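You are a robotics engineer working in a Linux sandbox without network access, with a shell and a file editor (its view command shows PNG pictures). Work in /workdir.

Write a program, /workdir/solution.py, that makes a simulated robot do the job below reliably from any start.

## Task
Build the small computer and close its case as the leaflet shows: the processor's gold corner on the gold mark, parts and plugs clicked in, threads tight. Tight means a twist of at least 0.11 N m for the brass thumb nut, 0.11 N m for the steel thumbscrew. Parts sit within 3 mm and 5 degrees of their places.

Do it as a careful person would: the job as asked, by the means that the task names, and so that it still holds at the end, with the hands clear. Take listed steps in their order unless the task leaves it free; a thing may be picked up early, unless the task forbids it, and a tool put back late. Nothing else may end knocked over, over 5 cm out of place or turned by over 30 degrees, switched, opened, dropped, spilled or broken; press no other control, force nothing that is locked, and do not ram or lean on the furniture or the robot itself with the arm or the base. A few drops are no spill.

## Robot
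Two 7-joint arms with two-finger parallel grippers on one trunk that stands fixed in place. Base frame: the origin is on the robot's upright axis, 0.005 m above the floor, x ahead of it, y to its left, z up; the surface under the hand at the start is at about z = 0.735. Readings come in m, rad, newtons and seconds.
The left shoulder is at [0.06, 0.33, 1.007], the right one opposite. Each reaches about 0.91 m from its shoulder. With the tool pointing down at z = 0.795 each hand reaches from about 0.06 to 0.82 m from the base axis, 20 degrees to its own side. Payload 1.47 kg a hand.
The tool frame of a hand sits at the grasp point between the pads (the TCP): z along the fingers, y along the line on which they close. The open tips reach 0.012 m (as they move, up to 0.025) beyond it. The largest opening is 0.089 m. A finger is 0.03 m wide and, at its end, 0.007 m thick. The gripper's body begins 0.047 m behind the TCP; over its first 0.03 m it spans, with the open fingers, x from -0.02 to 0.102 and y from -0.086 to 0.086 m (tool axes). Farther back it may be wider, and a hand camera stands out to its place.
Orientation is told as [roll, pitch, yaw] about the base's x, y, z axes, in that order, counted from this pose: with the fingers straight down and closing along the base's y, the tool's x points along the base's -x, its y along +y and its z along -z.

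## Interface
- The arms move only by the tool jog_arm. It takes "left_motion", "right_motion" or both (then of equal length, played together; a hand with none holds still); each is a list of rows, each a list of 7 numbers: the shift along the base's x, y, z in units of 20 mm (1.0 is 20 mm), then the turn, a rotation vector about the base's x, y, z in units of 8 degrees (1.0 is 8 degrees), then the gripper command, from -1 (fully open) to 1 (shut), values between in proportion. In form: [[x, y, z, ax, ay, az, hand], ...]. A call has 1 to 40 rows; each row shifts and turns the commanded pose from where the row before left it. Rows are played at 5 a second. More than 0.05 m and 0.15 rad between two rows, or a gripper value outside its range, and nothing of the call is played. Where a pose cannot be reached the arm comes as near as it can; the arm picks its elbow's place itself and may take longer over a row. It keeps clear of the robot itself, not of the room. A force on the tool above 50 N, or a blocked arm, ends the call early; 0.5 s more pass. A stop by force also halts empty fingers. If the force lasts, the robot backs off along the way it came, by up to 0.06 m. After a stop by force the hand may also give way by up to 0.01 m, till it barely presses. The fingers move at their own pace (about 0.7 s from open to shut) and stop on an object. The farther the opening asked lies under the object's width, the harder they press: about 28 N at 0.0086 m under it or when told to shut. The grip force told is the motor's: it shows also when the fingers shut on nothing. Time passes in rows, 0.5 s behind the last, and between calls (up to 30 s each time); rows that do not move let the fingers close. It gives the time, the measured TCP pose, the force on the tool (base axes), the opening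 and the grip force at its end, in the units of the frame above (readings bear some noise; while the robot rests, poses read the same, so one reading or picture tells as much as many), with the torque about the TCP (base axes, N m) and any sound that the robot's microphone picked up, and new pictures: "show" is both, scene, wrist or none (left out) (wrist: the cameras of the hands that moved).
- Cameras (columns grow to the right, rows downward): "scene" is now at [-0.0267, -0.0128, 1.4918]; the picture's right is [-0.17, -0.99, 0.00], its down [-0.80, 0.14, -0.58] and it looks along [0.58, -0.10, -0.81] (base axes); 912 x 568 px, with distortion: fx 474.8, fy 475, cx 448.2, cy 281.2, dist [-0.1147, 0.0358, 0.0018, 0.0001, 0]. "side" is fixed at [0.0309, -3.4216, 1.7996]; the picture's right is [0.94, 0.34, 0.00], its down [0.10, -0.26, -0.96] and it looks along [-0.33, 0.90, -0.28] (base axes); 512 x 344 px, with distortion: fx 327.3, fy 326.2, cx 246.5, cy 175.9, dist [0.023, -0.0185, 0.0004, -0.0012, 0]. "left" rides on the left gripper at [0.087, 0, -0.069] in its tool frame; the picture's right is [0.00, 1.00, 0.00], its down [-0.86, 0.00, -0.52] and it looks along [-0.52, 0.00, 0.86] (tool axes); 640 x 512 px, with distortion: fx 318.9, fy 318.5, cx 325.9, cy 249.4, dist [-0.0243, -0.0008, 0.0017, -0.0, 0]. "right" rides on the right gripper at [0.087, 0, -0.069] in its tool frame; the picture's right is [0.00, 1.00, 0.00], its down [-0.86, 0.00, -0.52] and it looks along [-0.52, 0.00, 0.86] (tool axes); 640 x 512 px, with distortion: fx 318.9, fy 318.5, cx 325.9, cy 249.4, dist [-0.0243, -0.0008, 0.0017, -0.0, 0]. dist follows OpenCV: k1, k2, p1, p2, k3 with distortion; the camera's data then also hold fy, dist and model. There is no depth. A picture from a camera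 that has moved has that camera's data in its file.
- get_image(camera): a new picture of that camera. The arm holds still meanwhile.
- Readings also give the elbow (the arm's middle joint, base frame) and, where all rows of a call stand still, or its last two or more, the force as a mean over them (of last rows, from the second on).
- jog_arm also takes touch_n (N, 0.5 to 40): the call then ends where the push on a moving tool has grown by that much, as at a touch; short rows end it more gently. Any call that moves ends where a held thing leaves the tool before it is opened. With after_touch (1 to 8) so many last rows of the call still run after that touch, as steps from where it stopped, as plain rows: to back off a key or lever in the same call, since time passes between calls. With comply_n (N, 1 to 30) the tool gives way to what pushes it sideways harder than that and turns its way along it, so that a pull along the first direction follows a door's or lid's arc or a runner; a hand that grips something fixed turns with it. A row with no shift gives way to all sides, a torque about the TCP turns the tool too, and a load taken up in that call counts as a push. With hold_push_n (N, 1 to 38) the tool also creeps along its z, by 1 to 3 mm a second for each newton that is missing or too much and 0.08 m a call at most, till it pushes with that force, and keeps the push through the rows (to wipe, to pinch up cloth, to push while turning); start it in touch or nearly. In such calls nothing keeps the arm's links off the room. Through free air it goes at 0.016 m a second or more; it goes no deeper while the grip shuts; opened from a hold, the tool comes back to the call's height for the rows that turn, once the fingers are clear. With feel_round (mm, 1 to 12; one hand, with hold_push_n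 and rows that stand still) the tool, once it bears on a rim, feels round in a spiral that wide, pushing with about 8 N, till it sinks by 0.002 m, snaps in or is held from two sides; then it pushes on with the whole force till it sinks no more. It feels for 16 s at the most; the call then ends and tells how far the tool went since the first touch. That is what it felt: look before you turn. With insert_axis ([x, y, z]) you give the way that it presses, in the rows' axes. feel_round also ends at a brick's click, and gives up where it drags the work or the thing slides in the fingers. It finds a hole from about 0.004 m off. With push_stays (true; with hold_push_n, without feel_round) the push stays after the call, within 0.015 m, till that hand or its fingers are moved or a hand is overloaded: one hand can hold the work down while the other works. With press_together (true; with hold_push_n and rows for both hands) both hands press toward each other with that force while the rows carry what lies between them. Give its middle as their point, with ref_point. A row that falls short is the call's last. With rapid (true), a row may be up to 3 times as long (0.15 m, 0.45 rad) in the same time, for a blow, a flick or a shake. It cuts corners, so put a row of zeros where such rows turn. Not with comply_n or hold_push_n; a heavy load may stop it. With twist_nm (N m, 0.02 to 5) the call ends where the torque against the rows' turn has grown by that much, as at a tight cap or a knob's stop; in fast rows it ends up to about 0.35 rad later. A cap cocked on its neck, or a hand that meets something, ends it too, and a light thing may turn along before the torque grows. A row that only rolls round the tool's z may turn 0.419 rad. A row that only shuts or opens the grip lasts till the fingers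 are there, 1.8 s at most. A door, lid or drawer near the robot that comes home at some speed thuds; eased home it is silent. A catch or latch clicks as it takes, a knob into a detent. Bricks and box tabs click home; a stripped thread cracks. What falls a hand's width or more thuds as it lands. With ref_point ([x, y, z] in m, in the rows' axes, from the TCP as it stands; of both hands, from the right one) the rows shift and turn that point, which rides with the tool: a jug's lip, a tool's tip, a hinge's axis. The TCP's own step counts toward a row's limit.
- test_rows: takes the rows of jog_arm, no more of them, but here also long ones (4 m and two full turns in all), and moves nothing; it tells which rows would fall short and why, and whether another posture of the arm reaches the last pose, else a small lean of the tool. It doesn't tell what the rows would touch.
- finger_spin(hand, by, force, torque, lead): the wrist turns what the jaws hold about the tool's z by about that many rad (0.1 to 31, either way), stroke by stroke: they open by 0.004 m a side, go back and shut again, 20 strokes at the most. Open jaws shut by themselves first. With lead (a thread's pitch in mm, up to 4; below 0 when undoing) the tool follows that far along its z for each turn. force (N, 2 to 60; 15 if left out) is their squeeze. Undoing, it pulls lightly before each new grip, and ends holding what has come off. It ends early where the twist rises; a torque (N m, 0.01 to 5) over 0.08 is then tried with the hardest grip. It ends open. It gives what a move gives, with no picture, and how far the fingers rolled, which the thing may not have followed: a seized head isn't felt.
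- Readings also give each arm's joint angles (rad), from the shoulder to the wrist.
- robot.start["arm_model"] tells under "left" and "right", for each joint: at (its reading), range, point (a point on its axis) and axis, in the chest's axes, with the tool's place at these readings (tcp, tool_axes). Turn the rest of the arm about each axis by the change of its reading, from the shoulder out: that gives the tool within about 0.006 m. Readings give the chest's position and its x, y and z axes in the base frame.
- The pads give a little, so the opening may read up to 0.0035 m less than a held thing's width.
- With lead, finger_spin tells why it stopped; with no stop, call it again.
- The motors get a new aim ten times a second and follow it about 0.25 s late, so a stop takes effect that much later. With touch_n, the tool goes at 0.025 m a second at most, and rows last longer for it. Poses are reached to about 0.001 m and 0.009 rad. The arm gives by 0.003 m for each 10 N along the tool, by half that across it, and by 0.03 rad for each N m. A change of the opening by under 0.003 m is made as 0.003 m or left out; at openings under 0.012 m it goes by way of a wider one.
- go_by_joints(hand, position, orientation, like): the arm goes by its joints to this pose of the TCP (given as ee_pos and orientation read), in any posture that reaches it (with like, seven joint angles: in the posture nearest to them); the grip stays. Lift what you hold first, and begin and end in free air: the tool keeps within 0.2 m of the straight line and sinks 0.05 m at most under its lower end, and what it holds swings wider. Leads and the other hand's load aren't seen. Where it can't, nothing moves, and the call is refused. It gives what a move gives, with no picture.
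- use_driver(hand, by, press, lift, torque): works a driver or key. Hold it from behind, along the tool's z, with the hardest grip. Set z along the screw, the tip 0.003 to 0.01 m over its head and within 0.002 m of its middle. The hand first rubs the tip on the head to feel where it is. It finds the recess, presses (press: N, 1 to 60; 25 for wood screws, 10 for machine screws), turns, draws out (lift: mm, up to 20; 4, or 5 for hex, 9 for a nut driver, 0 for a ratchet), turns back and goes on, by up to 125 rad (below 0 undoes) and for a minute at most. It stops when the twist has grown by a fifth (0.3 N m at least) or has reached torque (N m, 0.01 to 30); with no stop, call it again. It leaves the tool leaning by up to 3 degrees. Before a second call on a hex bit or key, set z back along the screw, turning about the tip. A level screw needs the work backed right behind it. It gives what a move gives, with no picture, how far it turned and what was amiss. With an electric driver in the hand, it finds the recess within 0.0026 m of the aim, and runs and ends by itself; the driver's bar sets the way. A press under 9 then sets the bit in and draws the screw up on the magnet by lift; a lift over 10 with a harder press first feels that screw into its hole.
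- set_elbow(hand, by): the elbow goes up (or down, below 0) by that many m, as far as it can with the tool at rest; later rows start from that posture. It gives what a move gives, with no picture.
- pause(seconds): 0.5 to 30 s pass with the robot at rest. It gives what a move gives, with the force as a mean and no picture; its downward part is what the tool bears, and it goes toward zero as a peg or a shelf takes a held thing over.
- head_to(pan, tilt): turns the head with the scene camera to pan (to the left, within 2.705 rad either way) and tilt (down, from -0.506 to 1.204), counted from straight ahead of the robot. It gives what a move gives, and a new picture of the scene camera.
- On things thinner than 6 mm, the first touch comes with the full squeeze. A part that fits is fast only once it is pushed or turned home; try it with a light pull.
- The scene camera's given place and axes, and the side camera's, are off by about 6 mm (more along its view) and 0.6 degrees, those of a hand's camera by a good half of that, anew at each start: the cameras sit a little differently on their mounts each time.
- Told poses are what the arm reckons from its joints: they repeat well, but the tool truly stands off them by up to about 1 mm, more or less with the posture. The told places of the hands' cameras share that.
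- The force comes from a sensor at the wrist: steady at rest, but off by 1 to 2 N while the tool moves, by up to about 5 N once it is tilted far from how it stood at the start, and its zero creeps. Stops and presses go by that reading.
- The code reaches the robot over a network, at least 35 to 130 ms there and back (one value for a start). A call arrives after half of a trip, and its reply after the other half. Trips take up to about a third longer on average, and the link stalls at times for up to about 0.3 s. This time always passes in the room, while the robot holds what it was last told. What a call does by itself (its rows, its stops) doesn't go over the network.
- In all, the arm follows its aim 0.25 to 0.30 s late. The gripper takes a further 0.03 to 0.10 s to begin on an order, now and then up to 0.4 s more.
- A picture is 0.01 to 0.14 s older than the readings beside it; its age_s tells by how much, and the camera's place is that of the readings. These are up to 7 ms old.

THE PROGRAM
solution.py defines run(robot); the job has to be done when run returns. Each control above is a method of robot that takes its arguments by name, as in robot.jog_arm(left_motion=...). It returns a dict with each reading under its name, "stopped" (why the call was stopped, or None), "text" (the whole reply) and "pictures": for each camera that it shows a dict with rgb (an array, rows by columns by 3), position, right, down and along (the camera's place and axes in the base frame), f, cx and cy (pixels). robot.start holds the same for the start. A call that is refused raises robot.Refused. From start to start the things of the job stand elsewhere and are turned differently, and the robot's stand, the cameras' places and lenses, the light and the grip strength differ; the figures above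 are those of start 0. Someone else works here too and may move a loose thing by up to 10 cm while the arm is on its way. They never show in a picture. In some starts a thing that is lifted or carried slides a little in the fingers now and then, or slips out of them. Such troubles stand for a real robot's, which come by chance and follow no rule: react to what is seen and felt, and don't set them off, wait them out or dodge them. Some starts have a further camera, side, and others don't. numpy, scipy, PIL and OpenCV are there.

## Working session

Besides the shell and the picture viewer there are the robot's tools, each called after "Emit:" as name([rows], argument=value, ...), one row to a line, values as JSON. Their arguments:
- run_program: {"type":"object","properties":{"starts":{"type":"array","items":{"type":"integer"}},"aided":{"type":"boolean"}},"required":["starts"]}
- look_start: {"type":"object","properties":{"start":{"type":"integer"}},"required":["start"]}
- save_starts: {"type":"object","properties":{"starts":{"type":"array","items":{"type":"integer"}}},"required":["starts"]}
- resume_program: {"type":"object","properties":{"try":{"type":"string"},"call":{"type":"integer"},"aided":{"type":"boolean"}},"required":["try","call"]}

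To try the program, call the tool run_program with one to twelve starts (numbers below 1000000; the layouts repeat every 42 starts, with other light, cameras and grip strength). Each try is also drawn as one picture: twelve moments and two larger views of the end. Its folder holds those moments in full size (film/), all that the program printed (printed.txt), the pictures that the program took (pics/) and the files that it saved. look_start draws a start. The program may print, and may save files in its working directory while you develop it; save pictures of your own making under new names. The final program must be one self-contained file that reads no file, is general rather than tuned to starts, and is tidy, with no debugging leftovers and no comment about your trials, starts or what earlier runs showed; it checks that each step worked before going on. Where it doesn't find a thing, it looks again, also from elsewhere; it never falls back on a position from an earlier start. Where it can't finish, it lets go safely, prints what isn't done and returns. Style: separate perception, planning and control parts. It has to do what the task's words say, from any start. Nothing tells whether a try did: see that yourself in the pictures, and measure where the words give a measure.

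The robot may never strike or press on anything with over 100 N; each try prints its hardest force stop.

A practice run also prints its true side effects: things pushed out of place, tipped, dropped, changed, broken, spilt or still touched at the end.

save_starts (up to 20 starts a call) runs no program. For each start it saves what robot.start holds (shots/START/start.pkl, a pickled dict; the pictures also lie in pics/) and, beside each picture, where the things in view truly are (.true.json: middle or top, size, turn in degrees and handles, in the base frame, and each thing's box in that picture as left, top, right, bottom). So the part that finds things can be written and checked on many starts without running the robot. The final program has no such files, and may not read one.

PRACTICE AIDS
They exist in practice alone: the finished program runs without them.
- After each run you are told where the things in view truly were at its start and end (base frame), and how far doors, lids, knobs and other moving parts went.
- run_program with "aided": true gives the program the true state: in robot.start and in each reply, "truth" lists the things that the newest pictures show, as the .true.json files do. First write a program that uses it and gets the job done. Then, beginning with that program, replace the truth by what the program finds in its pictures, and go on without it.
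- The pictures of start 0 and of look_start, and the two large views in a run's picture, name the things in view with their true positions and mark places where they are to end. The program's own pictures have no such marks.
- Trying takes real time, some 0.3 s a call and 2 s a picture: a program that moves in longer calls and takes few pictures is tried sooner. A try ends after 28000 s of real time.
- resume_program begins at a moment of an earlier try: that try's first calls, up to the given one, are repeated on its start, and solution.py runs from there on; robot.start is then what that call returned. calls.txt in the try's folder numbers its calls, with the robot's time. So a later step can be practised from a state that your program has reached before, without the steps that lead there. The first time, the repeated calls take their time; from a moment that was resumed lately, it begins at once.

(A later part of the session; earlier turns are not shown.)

```bash
cd /workdir && cat src/s_skills.py
```

```text
ATTEMPTS = 16
LEEWAY = 1.8 * MM  # how well the height of a held part is known
TIGHT = 0.16       # N m
LEAD_PULL = 8      # N, the most that a plug may pull on its lead
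LEAST_STROKES, MOST_STROKES, STROKE_ANGLES = 6, 60, np.linspace(0, STROKE, 15)
CASE_GRIP, CASE_DRAW = pinch((-112, -25, 19), -Z, X, 2)[0], 0.037
BOARD_TOUCH = pinch((-78, 35, BOARD_TOP), -Z, Y, 0)[0]
CELL_ROLLS = [20 * DEG] * 22  # the round cell clicks in only one way up
WIDE_STATIONS = (-0.15, -0.5), (0.15, -0.17), (0.15, 0.17), (-0.15, 0.5)  # camera places, as shares of its height
CLOSE_STATIONS = (-0.1, -0.2), (-0.1, 0.2), (0.2, 0)


@dataclass
class Overview:
    """A hand's views of the bench from when a part still lay at a pose."""
    part: Part = None
    T: np.ndarray = None
    hand: Hand = None
    views: list = ()
    lifted: bool = False


class Builder:
    """The skills of the two hands. Each one checks its result and raises Failed if that is amiss."""

    def __init__(self, robot):
        readings = dict(robot.start)
        self.hands = [Hand(robot, side, readings) for side in ("left", "right")]
        self.scene = Scene(parts_in_order())
        self.planner = Planner(self.scene, self.hands)
        self.search_distances = itertools.cycle((0.38, 0.3, 0.5))
        self.overview, self.case_drawn = Overview(), False

    def look(self, hand):
        return hand.look(self.planner.partner(hand))

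    def look_at_case(self, *hands):
        """A view by each hand, with the arms' errors taken out by the look of the case."""
        for hand in hands:
            hand.correct(inverse(hand.error))
        views = [self.look(hand) for hand in hands]
        for hand, view, change in zip(hands, views, self.scene.anchor(views)):
            hand.correct(change)
            view.correct(change)
        return views

    def rise(self, hand):
        """Lifts a hand until it is clear of everything."""
        if hand.at_lead and not hand.part:
            self.withdraw(hand)
        clear = self.planner.way_up(hand)
        if gap(clear, hand.aim)[0] > 0:
            hand.glide(clear, rest=0)

    def go(self, hand, *poses):
        """Brings a hand to the first pose from above, in a posture that suits the later ones too."""
        self.rise(hand)
        if not self.planner.partner(hand).part:
            self.park(self.planner.partner(hand))
        route = self.planner.route(hand, poses)
        if not route:
            self.park(hand)
            route = self.planner.route(hand, poses)
        try:
            if not route:
                raise Blocked(f"the {hand.side} arm has no free way")
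            hand.swing(*route)
            if gap(hand.aim, poses[0])[0] > 0.003:
                hand.glide(poses[0], touch_n=8)
        except Blocked:
            self.planner.failures.append((hand, poses[:2][-1]))
            raise

    def carry(self, hand, goal, then):
        """Takes the held part to a goal, from where the tool will go on through other poses."""
        self.park(self.planner.partner(hand))
        way = self.planner.carrying(hand.part, hand.part.T, goal)
        if not way:
            return self.go(hand, goal @ hand.grip.T, *then)
        hand.glide(*(T @ hand.grip.T for T in way), pace=0.08, **({} if hand.part.meeting is None else {"touch_n": LEAD_PULL}))

    def is_parked(self, hand):
        return gap(hand.T, self.planner.parking(hand))[0] < 0.03

    def park(self, hand):
        if not self.is_parked(hand):
            self.rise(hand)
            hand.swing(*self.planner.route(hand, [self.planner.parking(hand)]) or ())

    def prepare_to_view(self, hand):
        self.park(self.planner.partner(hand))
        self.rise(hand)
        hand.set_opening(0)

    def view_from(self, hand, target, sights):
        """A view from the first of some sights that the hand gets to, in a list that is empty if it gets to none."""
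        self.rise(hand)
        route = self.planner.route_to_see(hand, target, sights)
        hand.swing(*route)
        return [self.look(hand)] if route else []

    def view_from_above(self, hand, target, distance):
        sights = [(bearing(180, tilt), distance + further, [bearing(side)])
                  for further in (0, 0.06) for tilt in (0, 15, 30) for side in (0, -50, 50)]
        return self.view_from(hand, target, sights)

    def view_bench(self, hand, distance=0.45):
        """Views of the hand's half of the bench."""
        self.prepare_to_view(hand)
        inner, outer = (0.1, 0.4) if hand.side == "left" else (-0.16, -0.42)
        return [view for x, y in ((-0.17, outer), (0.14, outer), (0.19, inner), (-0.17, inner))
                for view in self.view_from_above(hand, apply(self.scene.case.T, (x, y, 0)), distance)]

    def view_case(self, hand):
        """Views of the case from all sides."""
        yaw, side, views = yaw_of(self.scene.case.T) / DEG, 1 if hand.side == "left" else -1, []
        for azimuth, tilt, toward in ((180, 30, 60), (90, 30, 0), (0, 15, 0), (-90, 15, -90), (150, 30, -135)):
            sights = [(bearing(yaw + side * azimuth, tilt * share), distance, [bearing(yaw + side * toward * share)])
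                      for share in (1, 0.6) for distance in (0.27, 0.31, 0.35, 0.39)]
            views += self.view_from(hand, apply(self.scene.case.T, (0, 0.02, 0.02)), sights)
        return views

    def view_under_hood(self, hand):
        """Views into the open side of the hood, while that stands on the bench."""
        T = self.scene.hood.T
        sights = [(bearing(yaw_of(T) / DEG, tilt), distance, [-Z, T[:3, 1], -T[:3, 1]]) for tilt in (55, 40) for distance in (0.32, 0.42)]
        return [view for y in (-0.09, 0.09) if not self.scene.hood.seated for view in self.view_from(hand, apply(T, (0.05, y, 0)), sights)]

    def view_touching(self, hand):
        """A view of the case while the finger tips touch its board: it ties the camera to the fingers."""
        T = self.scene.case.T @ BOARD_TOUCH.T
        self.go(hand, backward(T, 0.012), T)
        touched = hand.touch(-Z * 0.02, 2.5, 0.006)
        view = self.look(hand)
        view.touch = apply(hand.T, Z * tip_reach(0)) if touched else None
        return view

    def survey(self):
        """Finds the case, calibrates both cameras on it and finds everything else."""
        left, scene = self.hands[0], self.scene
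        self.park(self.hands[1])
        left.set_opening(0)
        if not any(scene.find_case(self.view_from_above(left, np.array((x, y, BENCH_HEIGHT)), 0.45))
                   for x, y in ((0.52, 0.05), (0.6, -0.05), (0.42, 0), (0.55, 0.15))):
            raise Failed("the case was not found")
        views = [view for hand in self.hands for view in self.view_bench(hand) + self.view_case(hand)]
        if not scene.calibrate(views, (7, 7, 8), (0.3, 0.3, 2)):
            raise Failed("the cameras could not be calibrated")
        if not scene.find_fixtures(views):
            views += [view for hand in self.hands for view in self.view_bench(hand, 0.55)]
            if not scene.find_fixtures(views):
                raise Failed("the hood or a holder was not found")
        scene.calibrate(views + [self.view_touching(hand) for hand in self.hands[::-1]], 1.5, 0.2)
        for part in sorted(scene.parts, key=lambda part: -np.prod(part.bounds.half)):
            if part.T is None:
                scene.find(part, views)
            elif part.shape is PROCESSOR:
                scene.orient(part, views)

    def view_round(self, point, height, stations=CLOSE_STATIONS, hand=None):
        """Views from stations above and round a place on the bench, by the nearer hand unless one is named."""
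        hand = hand or self.hands[int(point[1] < 0)]
        self.prepare_to_view(hand)
        return [view for place in point[:2] + height * np.array(stations)
                for view in self.view_from_above(hand, np.r_[place, self.scene.level], height)]

    def take_overview(self, hand, part):
        """Looks at the bench before a part is first lifted, so that the part can be traced if it falls."""
        last = self.overview
        if part is self.scene.hood:
            self.overview = Overview()
        elif last.part is not part or not last.lifted and np.any(np.greater(gap(last.T, part.T), (0.006, 0.2))):
            views = self.view_round((part.centre + self.scene.case.centre) / 2, 0.45, WIDE_STATIONS, hand)
            self.overview = Overview(part, part.T, hand, views)
            self.scene.follow_case(views)

    def find_in(self, part, views, trace=None):
        """Finds a part in some views, after a closer look if they leave a doubt; tells whether it was found."""
        merit = self.scene.find(part, views, trace)
        if LEAST_MERIT < merit < SURE_MERIT:
            merit = self.scene.find(part, views + self.view_round(part.centre, 0.24 + part.size), trace)
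        return merit > LEAST_MERIT

    def track_down(self, part):
        """Looks for a part where the bench has changed since the overview; tells whether it was found."""
        hand, pairs = self.overview.hand, []
        self.prepare_to_view(hand)
        for earlier in self.overview.views:
            route = self.planner.reach(hand).route(hand.joints, earlier.joints, hand.trail)
            if route:
                hand.swing(*route)
                pairs.append((self.look(hand), earlier))
        views = [view for view, _ in pairs]
        self.scene.follow_case(views)
        trace = Trace(part, self.overview.T, pairs, self.scene.bench.placed, self.scene.scenery(part))
        views += [view for spot in trace.spots for view in self.view_round(spot, 0.28 + part.size)]
        note_trace(self, part, pairs, views)  #DEV
        return self.find_in(part, views, trace)

    def search(self, part, views=()):
        """Looks for a part that is not where it was thought to be: by its trace, round that place, then all over the bench."""
        part.home, part.origin = part.home or part.origin, None
        scene, views = self.scene, list(views)
        if self.overview.part is part and self.overview.lifted and self.track_down(part):
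            return
        if part.T is not None:
            views += self.view_round(part.centre, 0.33 + part.size)
            if part is scene.hood and not part.home and scene.find_near(part, [flat_pose(*part.T[:2, 3], scene.level, yaw_of(part.T))], 90, views):
                part.astray = False
                return
            if scene.find(part, views) > SURE_MERIT:
                return
        distance = next(self.search_distances)
        views += [view for hand in self.hands for view in self.view_bench(hand, distance) + self.view_under_hood(hand)]
        part.astray = not self.find_in(part, views)
        if part.astray:
            part.misses.clear()
            raise Failed(f"the {part.name} was not found")

    def confirm_neighbours(self, part):
        """Looks whether the loose parts beside a part lie where they were seen; those that do not are forgotten."""
        near = [other for other in self.scene.loose_parts() if other is not part and other.placed.distance(part.centre) < part.size + 0.03]
        views = near and self.view_round(part.centre, 0.28 + part.size)
        for other in near:
            if self.scene.follow_resting(other, views) < 0.35 or other.placed.clearance(part.placed) < -0.004:
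                other.T = None
        return all(other.T is not None for other in near)

    def back_off(self, hand, part, reason):
        """Gives up a grasp, and notes that it failed."""
        self.planner.failures.append((hand, hand.aim))
        part.misses.append(part.T)
        part.astray = True
        hand.jog([backward(hand.aim, APPROACH)], touch_n=7)
        raise Failed(reason)

    def grasp(self, stance, part):
        """Goes in along the fingers, shuts them and checks that they hold the part. If not, it may lie a little deeper."""
        hand, excess = stance.hand, 0.002
        if part.shape is PROCESSOR or self.planner.partner(hand).part:  # a board stands out round the lid; a held part cannot give way
            excess = 0.0036
        if hand.jog([stance.tool(part.T, 0.035)], rest=0, touch_n=8)["short"]:
            self.back_off(hand, part, "the hand did not get to it")
        hand.at_lead = part.meeting is not None
        for deeper in (0, 0.002):
            T = stance.tool(part.T, -deeper)
            if hand.touch((T - hand.aim)[:3, 3], 6, 0.02) and gap(hand.T, T)[0] > 0.003 + deeper:
                self.back_off(hand, part, "the fingers met something")
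            hand.set_opening(0)
            if max(-0.004, MM - stance.grip.width) < hand.width - stance.grip.width < excess:
                break
            if hand.width < MM:
                hand.jog([backward(hand.aim, 0.003)])
            hand.set_opening(stance.opening)
        else:
            self.back_off(hand, part, "the fingers missed it")
        centred = twist_between(T, hand.T) * (1, 0, 1, 0, 1, 0)
        hand.part, hand.grip, hand.fumbles = part, Grip(twisted(stance.grip.T, centred), stance.grip.width), 0
        part.origin, part.home = part.home, None

    def lift(self, hand, height):
        """Lifts the held part with a light pull. If it does not come, it is on its thread already or else it is let go."""
        part, low = hand.part, hand.aim
        part.engaged = False
        if hand.jog([shift(z=height) @ low], touch_n=14)["stopped"] or (hand.aim - hand.T)[2, 3] > 0.007:
            hand.jog([low], pace=0.03)
            part.engaged = part.pitch and self.scene.is_in_place(part, 0.008, 0.4)
            if not part.engaged:
                hand.let_go(min(hand.width + 0.008, WIDEST))
                self.back_off(hand, part, f"the {part.name} is caught")

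    def pick(self, part, plan):
        """Picks a part up after a close look, in the stance that `plan` gives; tells that stance."""
        views = []
        for least_support, leeway in ((0.44, 0.004), (0.4, 0.004), (0, 0.006), (0, 0.012)):
            if part.T is None or part.astray:
                self.search(part, views)
            stance, planned = plan(), part.T
            if stance is None:
                part.astray = True
                part.misses.append(part.T)
                if not part.home and self.planner.is_free(part) and self.confirm_neighbours(part):
                    self.drag(part)
                self.planner.graze = min(self.planner.graze + 0.5 * MM, 2 * MM)
                raise Failed(f"the fingers have no room to take the {part.name}")
            hand, T = stance.hand, stance.tool(part.T)
            log("  pick", hand.side, [*part.grips, *part.spare_grips, stance.grip].index(stance.grip), "cost %.2f width %.1f open %.1f" % (stance.cost, stance.grip.width * 1e3, stance.opening * 1e3), pp(T))  #DEV
            self.take_overview(hand, part)
            self.rise(hand)
            hand.set_opening(stance.opening)
            self.go(hand, backward(T, APPROACH), T, *stance.later)
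< truncated lines 292-390 >
...ood)
            self.locate(part)
            self.move_hood_from(part)
        elif part.attempts < 0.7 * ATTEMPTS:
            for screw in self.scene.parts[-2:]:
                self.locate(screw)
                self.move_from_case(screw)

    def see_held(self, hand, views):
        """Finds how the part sits in the fingers, if the views show that."""
        if self.scene.stands_out(hand.part):
            self.scene.follow_held(hand.part, views, hand.T @ shift(z=0.015))
        self.scene.orient(hand.part, views)
        hand.grip = Grip(inverse(hand.part.T) @ hand.T, hand.grip.width)

    def hand_over(self, giver, costs):
        """Passes the held part to the other hand, or sets it aside if that cannot take it."""
        part, taker = giver.part, self.planner.partner(giver)
        self.see_held(giver, [self.look(giver)])
        takings = sorted(self.planner.takings(part, giver, giver.grip, costs), key=lambda taking: taking.cost)[:6]
        meetings = [(*self.planner.meeting(giver, taking), taking) for taking in takings]
        meeting, cost, taking = min(meetings, key=lambda option: option[1] + option[2].cost, default=(None, np.inf, None))
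        if not np.isfinite(cost):
            self.set_aside(giver)
            return self.planner.failures.append((giver, giver.aim))
        log("  hand over", (*part.grips, *part.spare_grips).index(taking.grip), "cost %.2f + %.2f" % (taking.cost, cost), pp(meeting @ giver.grip.T), pp(taking.tool(meeting)))  #DEV
        self.carry(giver, meeting, [meeting @ giver.grip.backed(APPROACH)])
        self.rise(taker)
        taker.set_opening(taking.opening)
        later = self.planner.carrying(part, part.T, self.scene.case.T @ part.seat)
        self.go(taker, taking.tool(part.T, 0.035) @ shift(z=-0.075), *map(taking.tool, [part.T, *later]))
        taker.glide(taking.tool(part.T, 0.035))
        view = self.look(taker)
        self.see_held(giver, [self.look(giver), view])
        if part.shape is not CELL:
            self.scene.follow(part, [view], (1.2, 1.2, 0.5), 0.7, facing(unit(part.centre - view.eye), Z, part.centre), (3, 3, 2, 1, 1, 1))
        if gap(meeting, part.T)[1] > 20 * DEG:
            raise Failed(f"the {part.name} is held otherwise than it seemed")
        if part.shape is PROCESSOR:  # with nothing firm behind it, the finger tips would ride over its low edge
            taking.grip = Grip(taking.grip.backed(-0.002), taking.grip.width)
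        self.grasp(taking, part)
        giver.let_go(min(giver.grip.width + GIVING_SLACK, WIDEST))
        giver.jog([backward(giver.aim, 2 * APPROACH)])
        giver.at_lead = False
        if part.shape is PROCESSOR:
            self.see_held(taker, [self.look(taker)])

    def watch(self, hand):
        """Turns the other hand's camera on a held part; tells that hand."""
        watcher = self.planner.partner(hand)
        self.rise(watcher)
        watcher.set_opening(0)
        watcher.swing(*self.planner.route_to_watch(hand))
        log("  watch", "NOWATCH" * int(self.is_parked(watcher)))  #DEV
        return watcher

    def line_up(self, hand, place):
        """Brings the held part close over its place in the case, as both cameras see it."""
        part, watcher = hand.part, self.watch(hand)
        for _ in range(3):
            self.see_held(hand, self.look_at_case(hand, watcher))
            error = twist_between(self.scene.case.T @ place, part.T)
            log("  over seat", tw(self.scene.case.T @ place, part.T))  #DEV
            if gap(self.scene.case.T @ place, part.T)[1] > 15 * DEG:
                raise Failed(f"the {part.name} is held otherwise than it seemed")
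            if np.hypot(*error[:2]) < 0.003 and np.linalg.norm(error[3:5]) < 3 * DEG:
                break
            hand.glide(shift(z=part.depth + HOVER) @ self.scene.case.T @ place @ hand.grip.T, touch_n=9)
        hand.glide(shift(z=part.depth + 0.002) @ self.scene.case.T @ place @ hand.grip.T, pace=0.02, rest=2)

    def lower(self, hand, seat, zero):
        """Lowers the held part until it rests in its seat. Where it sticks it is wiggled ever wider; past the rim it is also pushed."""
        part, home = hand.part, seat @ hand.grip.T
        rim, floor = home[2, 3] + part.depth - LEEWAY, home[2, 3] + part.rest + part.drop + LEEWAY
        lowest, free = np.inf, True
        for radius in np.array((0, 0.6, 1.2, 1.8, 2.6)) * MM:
            if radius:
                hand.wiggle(shift(z=(hand.T - home)[2, 3]) @ home, radius)
                free, lowest = hand.T[2, 3] < lowest - 0.8 * MM, min(lowest, hand.T[2, 3])
                log("  wiggled %.1f" % (radius * 1e3), tw(seat, part.T), hand._reading("moment"))  #DEV
                hand.ease()
            if free and lowest > floor:
                hand.touch(Z * ((home - hand.T)[2, 3] - 0.003), 3, 0.006 + part.depth / 20)
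                lowest = min(lowest, hand.T[2, 3])
                log("  down?", tw(seat, part.T))  #DEV
            if part.clicks and lowest < rim + MM * bool(radius):
                lowest = min(lowest, self.press(hand, zero, home[2, 3] - 0.002, 22))
            if hand.clicked or lowest < floor and (radius > MM or lowest < rim and part.meeting is None and part.shape is not SCREW):
                return
        hand.glide(shift(z=part.depth + HOVER) @ home, pace=0.03)
        raise Failed(f"the {part.name} did not go into its seat")

    def press(self, hand, zero, floor, most):
        """Presses down, harder step by step, until there is a click or the tool has sunk to a height; tells how low it got."""
        force = 7
        while force <= most and not hand.clicked and hand.T[2, 3] > floor:
            before = hand.T[2, 3]
            hand.bear_down(force, zero)
            log("    pressed", force, hand.force - zero, hand._reading("moment"), "sank %.1f" % ((before - hand.T[2, 3]) * 1e3), "over floor %.1f" % ((hand.T[2, 3] - floor) * 1e3), hand.clicked)  #DEV
            force += 5 * (hand.T[2, 3] > before - 1.2 * MM)
        lowest = hand.T[2, 3]
        hand.ease()
        return lowest

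    def roll(self, hand, seat, angle):
        """Turns the cell by an angle in its holder."""
        middle = seat @ shift(*hand.part.middle)
        upright = min((seat @ grip.T for grip in hand.part.grips[2:]), key=lambda T: gap(T, hand.T)[1])
        back, forth = (middle @ turn(X * side * angle / 2) @ inverse(middle) @ upright for side in (-1, 1))
        hand.set_opening(0.012)
        hand.glide(back, rest=0)
        if not hand.clicked:
            hand.set_opening(0)
            hand.glide(shift(z=0.004) @ back, shift(z=0.004) @ forth)

    def click_in(self, hand, seat, zero):
        """Presses the held part home and tells whether it clicked. If not, it must rest squarely and be fit for a press on its top."""
        part = hand.part
        for angle in itertools.takewhile(lambda _: not hand.clicked, [0] + CELL_ROLLS * (part.shape is CELL)):
            if angle:
                self.roll(hand, seat, angle)
            self.press(hand, zero, hand.T[2, 3] - 0.006, part.most)
        if not hand.clicked:
            part.T = resting = shift(z=part.rest) @ seat
            self.see_held(hand, [self.look(each) for each in self.hands])
            if not part.presses or np.any(np.greater(gap(resting, part.T), (0.0025, 3.5 * DEG))):
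                hand.touch(Z * part.depth, 5, 0.01)
                hand.ease()
                if not hand.clicked:
                    raise Failed(f"the {part.name} did not click in")
        return hand.clicked

    def withdraw(self, hand):
        """Lifts the opened fingers off a part. A plug's lead may hang on them, so they first slide out from under it."""
        if not hand.at_lead:
            return hand.glide(shift(z=0.04) @ hand.aim, pace=0.05)
        low, hand.at_lead = hand.aim, False
        for x, y in ((-20, 0), (-35, 0), (-35, -6), (10, 0), (-45, 0)):
            hand.jog([shift(*self.scene.case.T[:3, :3] @ (x, y, 3) * MM) @ low], touch_n=7)
            if not hand.touch(Z * 0.09, 4, 0.025):
                return
            hand.jog([shift(z=low[2, 3] - hand.aim[2, 3]) @ hand.aim], touch_n=7)
        raise Stuck("the lead is caught on the fingers")

    def press_home(self, part):
        """Clicks in a part that rests in its seat, with the finger tips on its top; tells whether it clicked."""
        stance = self.planner.pressing(part)
        if stance is None:
            return False
        hand, T = stance.hand, stance.tool(self.scene.case.T @ part.seat)
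        self.rise(hand)
        hand.set_opening(stance.grip.width)
        self.go(hand, shift(z=0.012) @ T, T)
        zero, hand.clicked = hand.force, False
        hand.touch(-Z * 0.015, 3, 0.01)
        log("  top at", tw(T, hand.T))  #DEV
        if (hand.T - T)[2, 3] < part.rest + 2 * LEEWAY:
            self.press(hand, zero, hand.T[2, 3] - 0.007, part.most)
        hand.glide(shift(z=0.03) @ hand.aim, pace=0.05)
        return hand.clicked

    def start_thread(self, hand):
        """Turns the held part onto its thread, and tries with a light pull whether that holds it."""
        hand.jog([hand.loaded(hand.part.T @ turn(-Z * angle) @ hand.grip.T, 3 * Z) for angle in STROKE_ANGLES])
        hand.ease()
        low = hand.aim
        if not hand.touch(Z * 0.008, 4, 0.01):
            raise Failed(f"the {hand.part.name} did not take its thread")
        hand.jog([low], pace=0.03)

    def screw_down(self, hand, seat):
        """Starts the thread, then turns stroke by stroke with a new grip on its axis; tells whether it ran down and ended tight."""
        part = hand.part
        self.park(self.planner.partner(hand))
        self.start_thread(hand)
        log("  started", tw(seat, part.T))  #DEV
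        axes = [facing(seat[:3, 2], side * hand.T[:3, 0], seat[:3, 3]) for side in (1, -1)]
        axis, grip = min(itertools.product(axes, part.grips), key=lambda pair: gap(pair[0] @ pair[1].T, hand.T)[1] + 0.01 * pair[1].cost)
        arc, stops = [axis @ turn(Z * angle) @ grip.T for angle in STROKE_ANGLES], []
        log("  centre by", tw(hand.T, arc[0]))  #DEV
        while len(stops) < MOST_STROKES and (stops[-2:] != [True, True] or gap(hand.T, arc[-1])[1] > STROKE / 2):
            hand.set_opening(grip.width + 0.008)
            hand.glide(*(T for T in arc if gap(T, arc[-1])[1] < gap(hand.T, arc[-1])[1]), rest=0)
            hand.set_opening(0)
            m0 = hand._reading("moment")  #DEV
            stops.append(hand.jog(arc[-2::-1], rest=0, twist_nm=TIGHT)["short"])
            log("  stroke", len(stops), stops[-1], "turned %.2f" % gap(hand.T, arc[-1])[1], "F", hand.force, "M", m0, hand._reading("moment") - m0)  #DEV
        hand.let_go(grip.width + 0.008)
        return LEAST_STROKES * (not part.engaged) < len(stops) < MOST_STROKES

    def check_seat(self, part, place):
        """Whether a part that was let go is seen to lie in its place."""
        views = self.look_at_case(*(hand for hand in self.hands if not self.is_parked(hand)))
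        part.T = self.scene.case.T @ place
        support = self.scene.follow(part, views, 1, 1)
        if not part.rest:
            self.scene.orient(part, views)
        log("  RESULT", part.name, tw(self.scene.case.T @ place, part.T))  #DEV
        return support > 0.4 and self.scene.is_in_place(part)

    def put_in(self, stance):
        """Sets the held part into its seat, fastens it there and checks that."""
        hand, part, case = stance.hand, stance.hand.part, self.scene.case
        place = part.seat @ stance.twin
        log("  seat", "cost %.2f open %.1f" % (stance.cost, stance.opening * 1e3), pp(case.T @ place @ hand.grip.T))  #DEV
        if part.shape is POWER_PLUG:
            self.carry(hand, case.T @ part.meeting, [])
            self.see_held(hand, self.look_at_case(hand, self.watch(hand)))
        if not part.engaged:
            self.carry(hand, case.T @ shift(-part.standoff, 0, part.depth + HOVER) @ place, [stance.tool(case.T @ part.seat), *stance.later])
            self.line_up(hand, place)
        seat, zero, hand.clicked, part.origin = case.T @ place, hand.force, False, ("case", shift(z=part.rest / 2) @ place)
        if not part.engaged:
            self.lower(hand, seat, zero)
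        log("  FELT", part.name, tw(seat, part.T))  #DEV
        part.seated = self.screw_down(hand, seat) if part.pitch else part.clicks and self.click_in(hand, seat, zero)
        hand.let_go(min(stance.opening, hand.grip.width + 0.012))
        self.withdraw(hand)
        in_place = self.check_seat(part, place)
        if not part.rest:
            part.seated = in_place
        elif part.clicks and not hand.clicked:
            part.seated = False
            part.seated = self.press_home(part)
        if not part.seated:
            part.astray = True
            self.scene.orient(part, [], doubted=self.scene.is_in_place(part, 0.005))
            raise Failed(f"the {part.name} is not fast in its seat")
        self.park(self.planner.partner(hand))

    def take_stock(self, part):
        """Makes sure of what the hands hold after a failure, and of where a part is."""
        for hand in self.hands:
            if hand.part:
                hand.fumbles += 1
                hand.set_opening(0)
                self.lift(hand, 0.01)
            if hand.part and (hand.part is not part or part.engaged or hand.fumbles > (2 if self.planner.is_free(part) else ATTEMPTS)):
                self.set_aside(hand)
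        if any(hand.part for hand in self.hands):
            part.astray = False
        elif not part.seated and (part.T is None or part.astray):
            self.search(part)
            part.seated = not part.rest and self.scene.is_in_place(part)

    def bring_in(self, part):
        """Takes a part to its seat, from where it lies or from the hand that has it."""
        if not any(hand.part for hand in self.hands):
            self.make_room(part)
        costs = self.planner.costs_to_seat(part)
        for _ in range(5):
            hand = next((hand for hand in self.hands if hand.part), None) or self.pick(part, lambda: self.planner.picking(part, costs)).hand
            stance = self.planner.seating(part, hand, hand.grip)
            if stance:
                return self.put_in(stance)
            self.hand_over(hand, costs)
        raise Failed(f"no grip was found that can seat the {part.name}")

    def install(self, part):
        part.attempts += 1
        self.take_stock(part)
        if not part.seated:
            self.bring_in(part)
        part.home, part.astray = ("case", self.scene.nearest_place(part)), False
        self.scene.move(self.scene.case, self.scene.case.T)
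        self.planner.failures.clear()

    def stand_clear(self):
        """Lays down whatever is still held and takes both hands away."""
        for hand in self.hands:
            if hand.part:
                self.set_aside(hand)
        for hand in self.hands:
            self.park(hand)
```

```bash
cd /workdir && sed -n 288,394p src/s_skills.py
```

```text
            self.take_overview(hand, part)
            self.rise(hand)
            hand.set_opening(stance.opening)
            self.go(hand, backward(T, APPROACH), T, *stance.later)
            views = [self.look(hand)]
            part.astray = self.scene.follow_resting(part, views) <= least_support * (not part.home)
            if not part.astray:
                self.scene.orient(part, views)
            if not part.astray and np.all(np.less(gap(planned, part.T), (leeway, 0.15))):
                self.grasp(stance, part)
                self.overview.lifted, self.planner.graze = True, 0.0
                self.lift(hand, 0.01 if stance.later else 0.03)
                return stance
        raise Failed(f"it could not be told where the {part.name} lies")

    def lay_down(self, hand):
        """Lowers the held part until it touches, and lets it go."""
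        hand.touch(-Z * 0.25, 2.5, 0.008)
        hand.let_go(min(hand.grip.width + 0.014, WIDEST))
        hand.jog([backward(hand.aim, APPROACH)], touch_n=7)

    def set_aside(self, hand):
        """Lays the held part down in a free place on the bench, a plug in its berth, or else where it is."""
        part, planner, case = hand.part, self.planner, self.scene.case.T
        if planner.is_free(part):
            self.rise(hand)
            T = planner.free_place(hand)
            if T is not None:
                self.go(hand, shift(z=0.015) @ T @ hand.grip.T, T @ hand.grip.T)
        elif part.meeting is not None:
            way = planner.carrying(part, part.T, case @ part.meeting) if gap(part.T, case @ part.berth)[0] > 0.03 else []
            way += [shift(z=0.008) @ case @ part.berth] * planner.can_lay(hand, case @ part.berth)
            hand.jog([T @ hand.grip.T for T in way], touch_n=LEAD_PULL)
        log("  set aside", pp(hand.T))  #DEV
        self.lay_down(hand)
        part.astray, part.origin = True, part.origin if part.engaged else None

    def drag(self, part):
        """Drags a loose part toward the open, with the finger tips pressed lightly on its top."""
        stance = self.planner.dragging(part)
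        if stance:
            hand, T = stance.hand, stance.tool(part.T)
            step = (stance.later[0] - T)[:3, 3]
            log("  nudge", hand.side, pp(T), step * 1e3)  #DEV
            self.rise(hand)
            hand.set_opening(0)
            self.go(hand, backward(T, 0.02), T, *stance.later)
            zero = hand.force
            if hand.touch(T[:3, 2] * 0.026, 2.5, 0.01):
                hand.bear_down(4, zero)
                hand.touch(step, 12, 0.02)
                part.T = shift(*step) @ part.T
            hand.jog([backward(hand.aim, APPROACH)], touch_n=7)

    def draw_case(self):
        """Slides the case a little toward the robot, by its front wall."""
        hand, case = self.hands[1], self.scene.case
        T, self.case_drawn, self.overview = case.T @ CASE_GRIP.T, True, Overview()
        log("  draw case")  #DEV
        self.rise(hand)
        hand.set_opening(0.014)
        self.go(hand, backward(T, 0.035), T)
        self.look_at_case(hand)
        if not hand.touch((T - hand.aim)[:3, 3], 6, 0.02):
            hand.set_opening(0)
            hand.jog([case.T @ shift(x=-CASE_DRAW) @ CASE_GRIP.T], pace=0.02)
            hand.ease()
            self.scene.move(case, case.T @ shift(x=(hand.T - T)[:3, 3] @ case.T[:3, 0]))
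            hand.set_opening(0.014)
        hand.glide(backward(hand.aim, APPROACH))
        self.scene.follow(case, self.view_case(hand), (2, 2, 0), (0, 0, 0.7))

    def locate(self, part):
        """Makes sure of where a part lies, and draws the case off it if it is caught behind that."""
        hood = self.scene.hood
        if part.T is None or part.astray:
            self.search(part)
        if self.scene.is_behind_case(part) and not (self.case_drawn or hood.seated):
            if self.planner.picking_cost(part, hood.T) > DESPERATE_COST:
                self.draw_case()

    def move_hood_from(self, part):
        """Moves the hood if it stands over a part or too close to it."""
        planner, hood = self.planner, self.scene.hood
        if not hood.seated and HOOD_BULK.at(hood.T).distance(part.centre) < 0.12:
            cost = planner.picking_cost(part, hood.T)
            if cost > CRAMPED_COST - 1 and cost > planner.picking_cost(part, shift(y=-1) @ hood.T) + 1:
                stance = self.pick(hood, lambda: planner.hood_removal(part))
                stance.hand.glide(*stance.later, pace=0.08)
                self.lay_down(stance.hand)

    def move_from_case(self, screw):
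        """Sets a screw aside if it would be hard to get at beside the closed case."""
        planner, hood = self.planner, self.scene.hood
        now, later = (planner.picking_cost(screw, T) for T in (hood.T, self.scene.case.T @ hood.seat))
        if later > SET_ASIDE_COST + 1 and now <= later + 1 or later > max(CRAMPED_COST, now + 1):
            any_grip = dict.fromkeys(planner.costs_to_seat(screw), 0)
            self.set_aside(self.pick(screw, lambda: planner.picking(screw, any_grip)).hand)

    def make_room(self, part):
        """Clears the way to a part. Before the hood goes on, that is tried for the screws."""
        if part is not self.scene.hood:
            self.locate(self.scene.hood)
            self.locate(part)
            self.move_hood_from(part)
        elif part.attempts < 0.7 * ATTEMPTS:
            for screw in self.scene.parts[-2:]:
```

```bash
cd /workdir && cat src/n_grasps.py
```

```text
APPROACH = 0.055
HOVER = 0.008
HAND_OVER_COST, SET_ASIDE_COST = 3.0, 11.0
CRAMPED_COST, DESPERATE_COST = 9.0, 15.0
STROKE = 1.6  # rad of one turning stroke on a thread
HOOD_LIFT, HOOD_TURNING_PLACE = 0.14, (0.56, -0.33)
GIVING_SLACK, TAKING_SLACK = 0.012, 0.018
EASY_REACH = 0.85  # from a shoulder
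DRAG_GRIPS = (top_pinch(0 * Z, X, 0) + top_pinch(0 * Z, Y, 0)  # on a top at the origin, to be dragged along x
              + [grip for lean in (33, 43) for grip in pinch(-5 * bearing(0, 90 + lean), -bearing(0, lean), X, 0, lean / 60)])


@dataclass(eq=False)
class Stance:
    """How a hand stands to a part, and the opening that leaves its fingers room there."""
    hand: "Hand"
    grip: Grip
    twin: np.ndarray
    opening: float
    cost: float
    later: list = ()

    def tool(self, part_pose, back=0.0):
        return part_pose @ self.twin @ self.grip.backed(back)


def cheapest(stances):
    return min((stance for stance in stances if np.isfinite(stance.cost)), key=lambda stance: stance.cost, default=None)


def backward(T, distance):
    return T @ shift(z=-distance)


def upward(T, distance):
    return shift(z=1.3 * distance) @ T


def finger_room(poses, width, scenery):
    """The opening for a grip that passes through some tool poses, and a cost that grows as the room shrinks."""
    scenery = scenery[np.linalg.norm(scenery.centre - poses[0][:3, 3], axis=1) < scenery.radius + 0.3]

    def free(opening, nudge=np.eye(4)):
        return all(gripper_shape(min(opening, WIDEST)).at(nudge @ T).clearance(scenery, 0.002) > 0.2 * MM for T in poses)

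    slacks = list(itertools.takewhile(lambda slack: free(width + slack), np.array((0, 3, 5, 8, 12, 18, 26)) * MM))
    if len(slacks) < 2:
        return WIDEST, np.inf
    sideways = unit(np.cross(poses[0][:3, 1], Z))
    blocked = sum(not free(width + slacks[-1] / 2, shift(*sideways * step * MM)) for step in (-4, -1.5, 1.5, 4))
    return min(width + min(slacks[-1], MM + 0.65 * slacks[-1]), WIDEST), 0.15 * (7 - len(slacks)) ** 2 + 0.5 * blocked ** 2


def waists(part):
    """Places where a part as it lies has two opposite faces side by side: the middle, the way across and the width."""
    shape, up, found = part.shape[part.shape.hard], part.T[2, :3], {}
    for i in np.argsort(-np.prod(shape.half, 1))[:3]:
        R, half, centre = shape.R[i], shape.half[i], shape.centre[i]
        closings = list(R.T)
        if shape.round[i]:
            level = unit(np.cross(R[:, 2], up + 0.01 * R[:, 0]))
            closings[:2] = axis_rotations(R[:, 2], np.array((0, -12, 12, -24, 24, -60, 60, 90)) * DEG) @ level
        closings = [way for way in closings if abs(way @ up) < 0.55 and (part.meeting is None or abs(way[2]) < 0.5)]  # not across a lead
        top, along = centre + up * (0.999 - shape[[i]].cast(centre + up, -up[None])[0]), R[:, half.argmax()] * half.max()
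        places = [centre, top] + [centre + share * along for share in (-0.7, 0.7) if half.max() > 0.012]
        for closing, place in itertools.product(closings, places):
            (near, _, facing_near), (far, _, facing_far) = (shape.cast(place + side * closing, -side * closing[None]) for side in (1, -1))
            if min(facing_near[0] @ closing, -facing_far[0] @ closing) > 0.98 and 2 - near[0] - far[0] < WIDEST - 0.01:
                middle = place + closing * (far - near) / 2
                found[tuple(np.r_[middle * 400, np.abs(closing) * 20, closing @ up * 20].round())] = middle, closing, 2 - near[0] - far[0]
    return found.values()


def loose_grips(part, scenery):
    """Grips from above that have room on a part as it lies, with the deepest bite for each way of standing to it."""
    up = part.T[2, :3]
    scenery = scenery[np.linalg.norm(scenery.centre - part.T[:3, 3], axis=1) < scenery.radius + 0.25].at(inverse(part.T))
    leans = [0] + [side * lean for lean in (0.25, 0.45, 0.65, 0.85) for side in (-1, 1)]
    for (middle, closing, width), lean, aside in itertools.product(waists(part), leans, (0, -12, 12)):
        along = unit(closing * (closing @ up) - up + lean * np.cross(closing, up))
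        lever = np.linalg.norm(np.cross(middle - part.middle, up))
        for bite in (14, 8, 4, 2.5, 1.5):
            tips = middle / MM + bite * along + aside * np.cross(closing, along)
            grips = [grip for grip in pinch(tips, along, closing, round(width / MM, 1), 3 / min(bite, 15 - abs(aside)) + 30 * lever + abs(lean))
                     if all(gripper_shape(grip.width + slack).at(grip.T).clearance(scenery, 0.002) > 0.2 * MM for slack in (3 * MM, 0))]
            if grips and gripper_shape(grips[0].width + 1.5 * MM).at(grips[0].T).clearance(part.shape, 0.002) > 0.5 * MM:
                yield from grips
                break


@functools.lru_cache(200)
def second_grips(part, grip):
    """The grips that have room on a part beside a first one: each with its twin, its opening and a cost for little room."""
    def swept(width, slack):
        opened = gripper_shape(min(width + slack, WIDEST))
        return Shape.join([gripper_shape(width), opened, opened.at(shift(z=-0.025))])

    holding, found = swept(grip.width, GIVING_SLACK).at(grip.T), []
    for new in (*part.grips, *part.spare_grips):
        taking = swept(new.width, TAKING_SLACK).at(new.T)
        for twin in (twin for twin in part.twins if (twin @ new.T)[:3, 2] @ grip.T[:3, 2] < 0.3):
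            room = taking.at(twin).clearance(holding, 0.005)
            if room > -0.5 * MM:
                found.append((new, twin, min(new.width + TAKING_SLACK, WIDEST), 4 * max(0, 1.5 - room / MM) - 50 * room))
    return found


class Planner:
    """Chooses grips, viewpoints and routes for the hands as they stand in the scene."""

    def __init__(self, scene, hands):
        self.scene, self.hands = scene, hands
        self.failures = []  # the hands and tool poses at which a step went wrong
        self.graze = 0.0    # by how much the fingers may overlap the scenery, once they have found no room
        self.parked = {hand: Reach(hand.kinematics, scene.obstacles()).posture([self.parking(hand)])[0] for hand in hands}

    @staticmethod
    def parking(hand):
        return facing(-Z, X, (0.4, 0.34 if hand.side == "left" else -0.43, 1.13))

    def partner(self, hand):
        return self.hands[hand is self.hands[0]]

    def blame(self, hand, T):
        """A cost that makes a hand stand otherwise where a step has gone wrong before."""
        return sum(1 + (gap(T, tool)[1] < 0.1) for other, tool in self.failures if other is hand and gap(T, tool)[0] < 0.12)

    def reach(self, hand, partner_joints=None, without=None, hands_meet=False, load=None):
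        partner = self.partner(hand)
        places, radii = Reach(partner.kinematics, None, load=partner.load).balls(partner.joints if partner_joints is None else partner_joints)
        count = len(partner.kinematics.ball_radii if hands_meet else radii)
        return Reach(hand.kinematics, self.scene.obstacles(hand.part, without), (places[:, :count], radii[:count]), load or hand.load)

    def route(self, hand, poses):
        """Postures that lead to above the first pose, in a posture that suits them all; None if there are none."""
        reach = self.reach(hand, hands_meet=bool(self.partner(hand).part))
        joints, cost = reach.posture([reach.above(poses[0]), *poses], hand.joints)
        return self.reach(hand).route(hand.joints, joints, hand.trail) if np.isfinite(cost) else None

    def is_free(self, part):
        """Whether a part can be swung about with the arm."""
        return part.meeting is None and part is not self.scene.hood and not part.engaged

    def carrying(self, part, start, end):
        """The poses through which a plug or the hood is carried straight; none for parts that swing with the arm."""
        if part.meeting is not None:
            return [shift(*self.scene.case.T[:3, :3] @ part.detour * MM) @ halfway(start, end), end]
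        if part is not self.scene.hood:
            return []
        height, yaw = self.scene.level + HOOD_LIFT, wrap(yaw_of(end) - yaw_of(start))
        turning = [flat_pose(*HOOD_TURNING_PLACE, height, yaw_of(start) + angle) for angle in np.linspace(0, yaw, 6)]
        nearer = shift(*self.scene.case.T[:3, 0] * min(0, 0.62 - start[0, 3])) @ start
        return [shift(z=0.04) @ start] + [shift(z=height - T[2, 3]) @ T for T in (nearer, *turning, end)] + [end]

    def stances(self, part, part_pose, hand, grip, way_out, carried=(), twins=None):
        """A stance for each twin of a part at a pose; `way_out` gives the tool's pose before or after."""
        scenery = self.scene.finger_obstacles(part, self.graze)
        load = None if grip in part.presses else part.bounds.at(inverse(grip.T))
        reach = self.reach(hand, self.parked[self.partner(hand)], part, load=load)
        for twin in twins or part.twins:
            T, *later = (pose @ twin @ grip.T for pose in (part_pose, *carried))
            if T[2, 2] < -0.3:
                opening, cost = finger_room([T, way_out(T, 0.02), way_out(T, APPROACH), *later], grip.width, scenery)
                if np.isfinite(cost):
                    cost += reach.posture([reach.above(way_out(T, APPROACH)), T, *later])[1]
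                    yield Stance(hand, grip, twin, opening, cost + self.blame(hand, T) + 0.1 * grip.cost, later)

    def seating(self, part, hand, grip):
        """The best stance for setting a part into its seat with a grip."""
        if part.pitch and (grip.T[2, 2] > -0.87 or abs(grip.T[2, 1]) > 0.1):
            return None
        seat = self.scene.case.T @ shift(z=part.drop) @ part.seat
        further = [seat @ turn(-Z * STROKE * share) for share in (0.5, 1) if part.pitch]
        if part.meeting is not None and not hand.part:
            further = self.carrying(part, seat, self.scene.case.T @ part.meeting)
        return cheapest(self.stances(part, seat, hand, grip, upward, further))

    def pressing(self, part):
        """The best stance for pressing on the top of a part that rests in its seat."""
        return cheapest(stance for hand, grip in itertools.product(self.hands, part.presses)
                        for stance in self.stances(part, self.scene.case.T @ part.seat, hand, grip, upward))

    def can_lay(self, hand, T):
        """Whether the hand can bring its part to a pose from above."""
        return bool(cheapest(self.stances(hand.part, shift(z=0.002) @ T, hand, hand.grip, upward, twins=hand.part.twins[:1])))

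    def free_place(self, hand):
        """A pose at which the held part touches the bench in a free place, or None. It is turned otherwise after each failure."""
        part, scene = hand.part, self.scene
        spots = apply(scene.case.T, [(x, y, 0.02) for x in np.arange(-0.17, 0.16, 0.03) for y in np.arange(-0.5, 0.52, 0.03)])
        room = scene.obstacles(part, scene.bench).distance(spots) - part.size
        attitude = hand.aim if hand.aim[2, 2] < -0.7 else facing(-Z, X)
        for spot in spots[np.argsort(0.05 * np.linalg.norm(spots - hand.aim[:3, 3], axis=1) - np.minimum(room, 0.06))[:40]]:
            for way in turns(4):
                lying = pose((turn(Z * len(self.failures)) @ way @ attitude)[:3, :3], spot) @ inverse(hand.grip.T)
                lowest = Shape.join([part.shape, gripper_shape(hand.grip.width).at(hand.grip.T)]).at(lying).corners()[:, 2].min()
                lying = shift(z=scene.level - lowest) @ lying
                if self.can_lay(hand, lying):
                    return lying
        return None

    def takings(self, part, giver, grip, costs):
        """The stances in which the other hand can take a part from a grip, with the costs from there on."""
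        taker = self.partner(giver)
        if part.engaged or part.meeting is not None and giver.side == "left":
            return []
        return [Stance(taker, new, twin, opening, HAND_OVER_COST + new.cost + costs[taker, new] + cost)
                for new, twin, opening, cost in second_grips(part, grip) if np.isfinite(costs[taker, new])]

    def costs_to_seat(self, part):
        """For each hand and grip, the cost of getting the part seated from there, by hand-overs if need be."""
        costs = {}
        for hand, grip in itertools.product(self.hands, (*part.grips, *part.spare_grips)):
            seating = self.seating(part, hand, grip) if grip in part.grips else None
            costs[hand, grip] = seating.cost if seating else np.inf
        for _ in range(2 if part.spare_grips else 0):
            costs = {key: min([cost, *(stance.cost for stance in self.takings(part, *key, costs))]) for key, cost in costs.items()}
        return costs

    def picking(self, part, costs):
        """The stance in which to pick a part up: with its own grips if they have room, else with any that has."""
        def rated(hand, grip, onward, twins):
            for stance in self.stances(part, part.T, hand, grip, backward, carried, twins):
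                stance.cost += grip.cost + onward + 3 * abs(stance.tool(part.T)[2, 1])
                yield stance

        carried = self.carrying(part, part.T, self.scene.case.T @ (part.seat if part.meeting is None else part.meeting))
        twins = CELL_TURNS if part.shape is CELL and not part.home else part.twins
        best = cheapest(stance for key, cost in costs.items() if np.isfinite(cost) for stance in rated(*key, cost, twins))
        if part is self.scene.hood or best and best.cost < (SET_ASIDE_COST + 2 if carried else CRAMPED_COST - 1):
            return best
        scenery = self.scene.finger_obstacles(part, self.graze)
        grips = sorted(loose_grips(part, scenery), key=lambda grip: grip.cost + finger_room([part.T @ grip.T], grip.width, scenery)[1])
        loose = (stance for grip in grips for hand in self.hands for stance in rated(hand, grip, 1, part.twins[:1]) if np.isfinite(stance.cost))
        for count, stance in enumerate(itertools.islice(loose, 720 // len(part.twins))):
            if not best or stance.cost < best.cost:
                ways = [self.seating(part, stance.hand, stance.grip), *self.takings(part, stance.hand, stance.grip, costs)]
                stance.cost += min([SET_ASIDE_COST - 1, *(way.cost for way in ways if way)])
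                best = cheapest([stance, best or stance])
            if count > 60 and best.cost < CRAMPED_COST:
                break
        return best

    def dragging(self, part):
        """The stance for dragging a part by its top, a little way to where it has more room."""
        scene, placed = self.scene, part.placed
        scenery, points = scene.scenery(part, scene.bench), placed.inner_points(100)[0]
        length = max(part.T[:3, :3].T * part.bounds.half.T * (1, 1, 0), key=np.linalg.norm)
        overlap = min(0, placed.clearance(scenery)) - 2.5 * MM

        def is_open(step):
            return (scene.bench.placed.distance(np.r_[(part.centre + 2 * step)[:2], scene.level]) < MM
                    and all(placed.at(shift(*share * step)).clearance(scenery) > overlap for share in (0.25, 0.5, 0.75, 1)))

        def gain(step):
            stretch = min(np.linalg.norm(part.centre + step - hand.kinematics.shoulder) for hand in self.hands)
            return np.minimum(scenery.distance(points + step + 0.012 * Z), 0.04).mean() - 0.5 * max(0, stretch - EASY_REACH)

        steps = sorted((distance * way[:3, :3] @ unit(length) for distance in (0.045, 0.02) for way in turns(16)), key=gain, reverse=True)
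        places = [part.centre + share * length for share in (0, -0.5, 0.5)]
        tops = [place + Z * (1 - min(2, *placed.cast(place + Z, -Z[None])[0])) for place in places]
        for step, top in itertools.product(filter(is_open, steps), (top for top in tops if top[2] > scene.level)):
            frame = inverse(part.T) @ facing(Z, step, top)
            grips = [Grip(frame @ grip.T, 0, 10 * grip.cost) for grip in DRAG_GRIPS]
            stance = cheapest(stance for hand, grip in itertools.product(self.hands, grips)
                              for stance in self.stances(part, part.T, hand, grip, backward, [shift(*step) @ part.T], part.twins[:1]))
            if stance:
                return stance
        return None

    def picking_cost(self, part, hood_pose):
        """What it would cost to pick a part up and seat it if the hood stood at that pose."""
        hood = self.scene.hood
        hood.T, actual = hood_pose, hood.T
        stance, hood.T = self.picking(part, self.costs_to_seat(part)), actual
        return stance.cost if stance else np.inf

    def hood_removal(self, part):
        """The stance for taking the hood to a free place right of the case, away from a part."""
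        hood, scenery = self.scene.hood, self.scene.scenery(self.scene.hood, self.scene.bench)
        places = [self.scene.case.T @ flat_pose(x, y, 0, yaw * DEG)
                  for x, y, yaw in itertools.product((0, 0.05, -0.05, 0.1, 0.16), (-0.43, -0.47, -0.39, -0.32), (-90, 90))]
        free = [shift(z=0.012) @ T for T in places if HOOD_BULK.at(T).clearance(scenery) > 0.015]
        free.sort(key=lambda T: -min(HOOD_BULK.at(T).distance(part.centre), 0.1))
        return cheapest(stance for T in free[:8] for grip in hood.grips
                        for stance in self.stances(hood, hood.T, self.hands[1], grip, backward, self.carrying(hood, hood.T, T)))

    def way_up(self, hand):
        """The pose above a hand at which it is clear of everything: drawn toward the shoulder if it is out of reach."""
        reach, inward = self.reach(hand), unit((hand.kinematics.shoulder - hand.aim[:3, 3]) * (1, 1, 0))
        poses = (reach.above(shift(*inward * distance) @ hand.aim) for distance in (0, 0.015, 0.03, 0.06))
        return next((T for T in poses if len(hand.kinematics.postures(T))), hand.aim)

    def meeting_poses(self, giver, taken, reach):
        """Poses in free air at which the held part could pass to a second tool pose in its frame, each with a cost."""
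        given = giver.grip.T
        spread = facing(unit(given[:3, 2] - taken[:3, 2]), given[:3, 2] + taken[:3, 2] + 0.01 * given[:3, 0], giver.part.middle)
        toward_taker = facing(-Y if giver.side == "left" else Y, -Z) @ inverse(spread)
        rolls = (0, -35, 35) if given[:3, 2] @ taken[:3, 2] > -0.9 else (0, -90, 90, 180)
        for (y, cost), yaw, roll in itertools.product(((0.2, 0), (0.08, 0.3)), (0, -35, 35), rolls):
            T = shift(*apply(self.scene.case.T, (-0.05, y, 0.06))) @ turn(Z * yaw * DEG) @ turn(Y * roll * DEG) @ toward_taker
            T = max((reach.above(T @ tool) @ inverse(tool) for tool in (given, taken)), key=lambda raised: raised[2, 3])
            yield T, cost + 4 * (T[2, 3] - self.scene.level)

    def meeting(self, giver, taking):
        """The pose at which a part is best handed over, and its cost."""
        part, taken, case = giver.part, taking.tool(np.eye(4)), self.scene.case.T
        alone, best = Reach(giver.kinematics, self.scene.obstacles(part), load=giver.load), (None, np.inf)
        for T, surcharge in self.meeting_poses(giver, taken, alone) if part.meeting is None else [(case @ part.meeting, 0)]:
            joints, cost = alone.posture([T @ giver.grip.T, backward(T @ giver.grip.T, APPROACH)], giver.joints)
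            cost += surcharge + self.blame(giver, T @ giver.grip.T) + self.blame(taking.hand, T @ taken)
            if cost < best[1]:
                beside, before = self.reach(taking.hand, joints, part, hands_meet=True), backward(T @ taken, 2 * APPROACH)
                way = [beside.above(before), before, *(later @ taken for later in (T, *self.carrying(part, T, case @ part.seat)))]
                best = min(best, (T, cost + beside.posture(way)[1]), key=lambda option: option[1])
        return best

    def route_to_see(self, hand, target, sights):
        """A route to the first of some sights of a target (direction, distance, camera sides) that the hand can get to."""
        partner = self.partner(hand)
        raised = Reach(partner.kinematics, self.scene.obstacles()).posture([shift(z=0.04) @ partner.aim], partner.joints, 20)[0]
        reach = self.reach(hand, None if raised is None else np.array([partner.joints, raised]))
        for direction, distance, sides in sights:
            poses = [T for T in (tool_to_see(target, direction, distance, side) for side in sides) if reach.hand_room(T) > 0.022]
            joints, cost, T = min(((*reach.posture([T], hand.joints, backhand=0), T) for T in poses), key=lambda option: option[1], default=(0, np.inf, 0))
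            if cost < 1.3 and reach.room(joints).min() > 0.018:
                route = reach.route(hand.joints, joints, hand.trail, roundabout=False)
                if route:
                    return route
        return []

    def route_to_watch(self, holder):
        """A route to where the other hand's camera best tells where a held part is."""
        part, hand = holder.part, self.partner(holder)
        foot = part.T @ shift(z=part.depth / 2)
        scenery = Shape.join([self.scene.scenery(part), gripper_shape(holder.width).at(holder.T)])
        target, nearest = apply(part.T, part.middle * (1, 1, 0.5)), 0.19 + part.size

        def information(camera):
            edges = Edges(View.imagined(camera), part.placed, scenery, 3 + 30 * part.size)
            J = edges.jacobian(foot) * np.repeat((MM, DEG), 3) * edges.weight[:, None]
            return J.T @ J

        def doubt(direction):
            variances = np.diag(np.linalg.inv(known + information(facing(-direction, Z, target + direction * nearest))))
            crossing = max(0, (unit(holder.kinematics.shoulder - target) - unit(hand.kinematics.shoulder - target)) @ direction)
            return variances @ (1, 1, 0.3, 0.1, 0.1, 0) * (1 + 6 * crossing)

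        known = information(holder.T @ CAMERA_ON_TOOL) + np.eye(6)
        directions = [bearing(azimuth, tilt) for azimuth in range(0, 360, 30) for tilt in (40, 58)]
        sights = [(value * (nearest + further) ** 2, direction, nearest + further)
                  for direction, value in zip(directions, map(doubt, directions)) for further in (0, 0.04, 0.09)]
        return self.route_to_see(hand, target, [(direction, distance, [side * unit(np.cross(Z, direction)) - Z for side in (0, -1, 1, -9, 9)])
                                                for _, direction, distance in sorted(sights, key=lambda sight: sight[0])])
```

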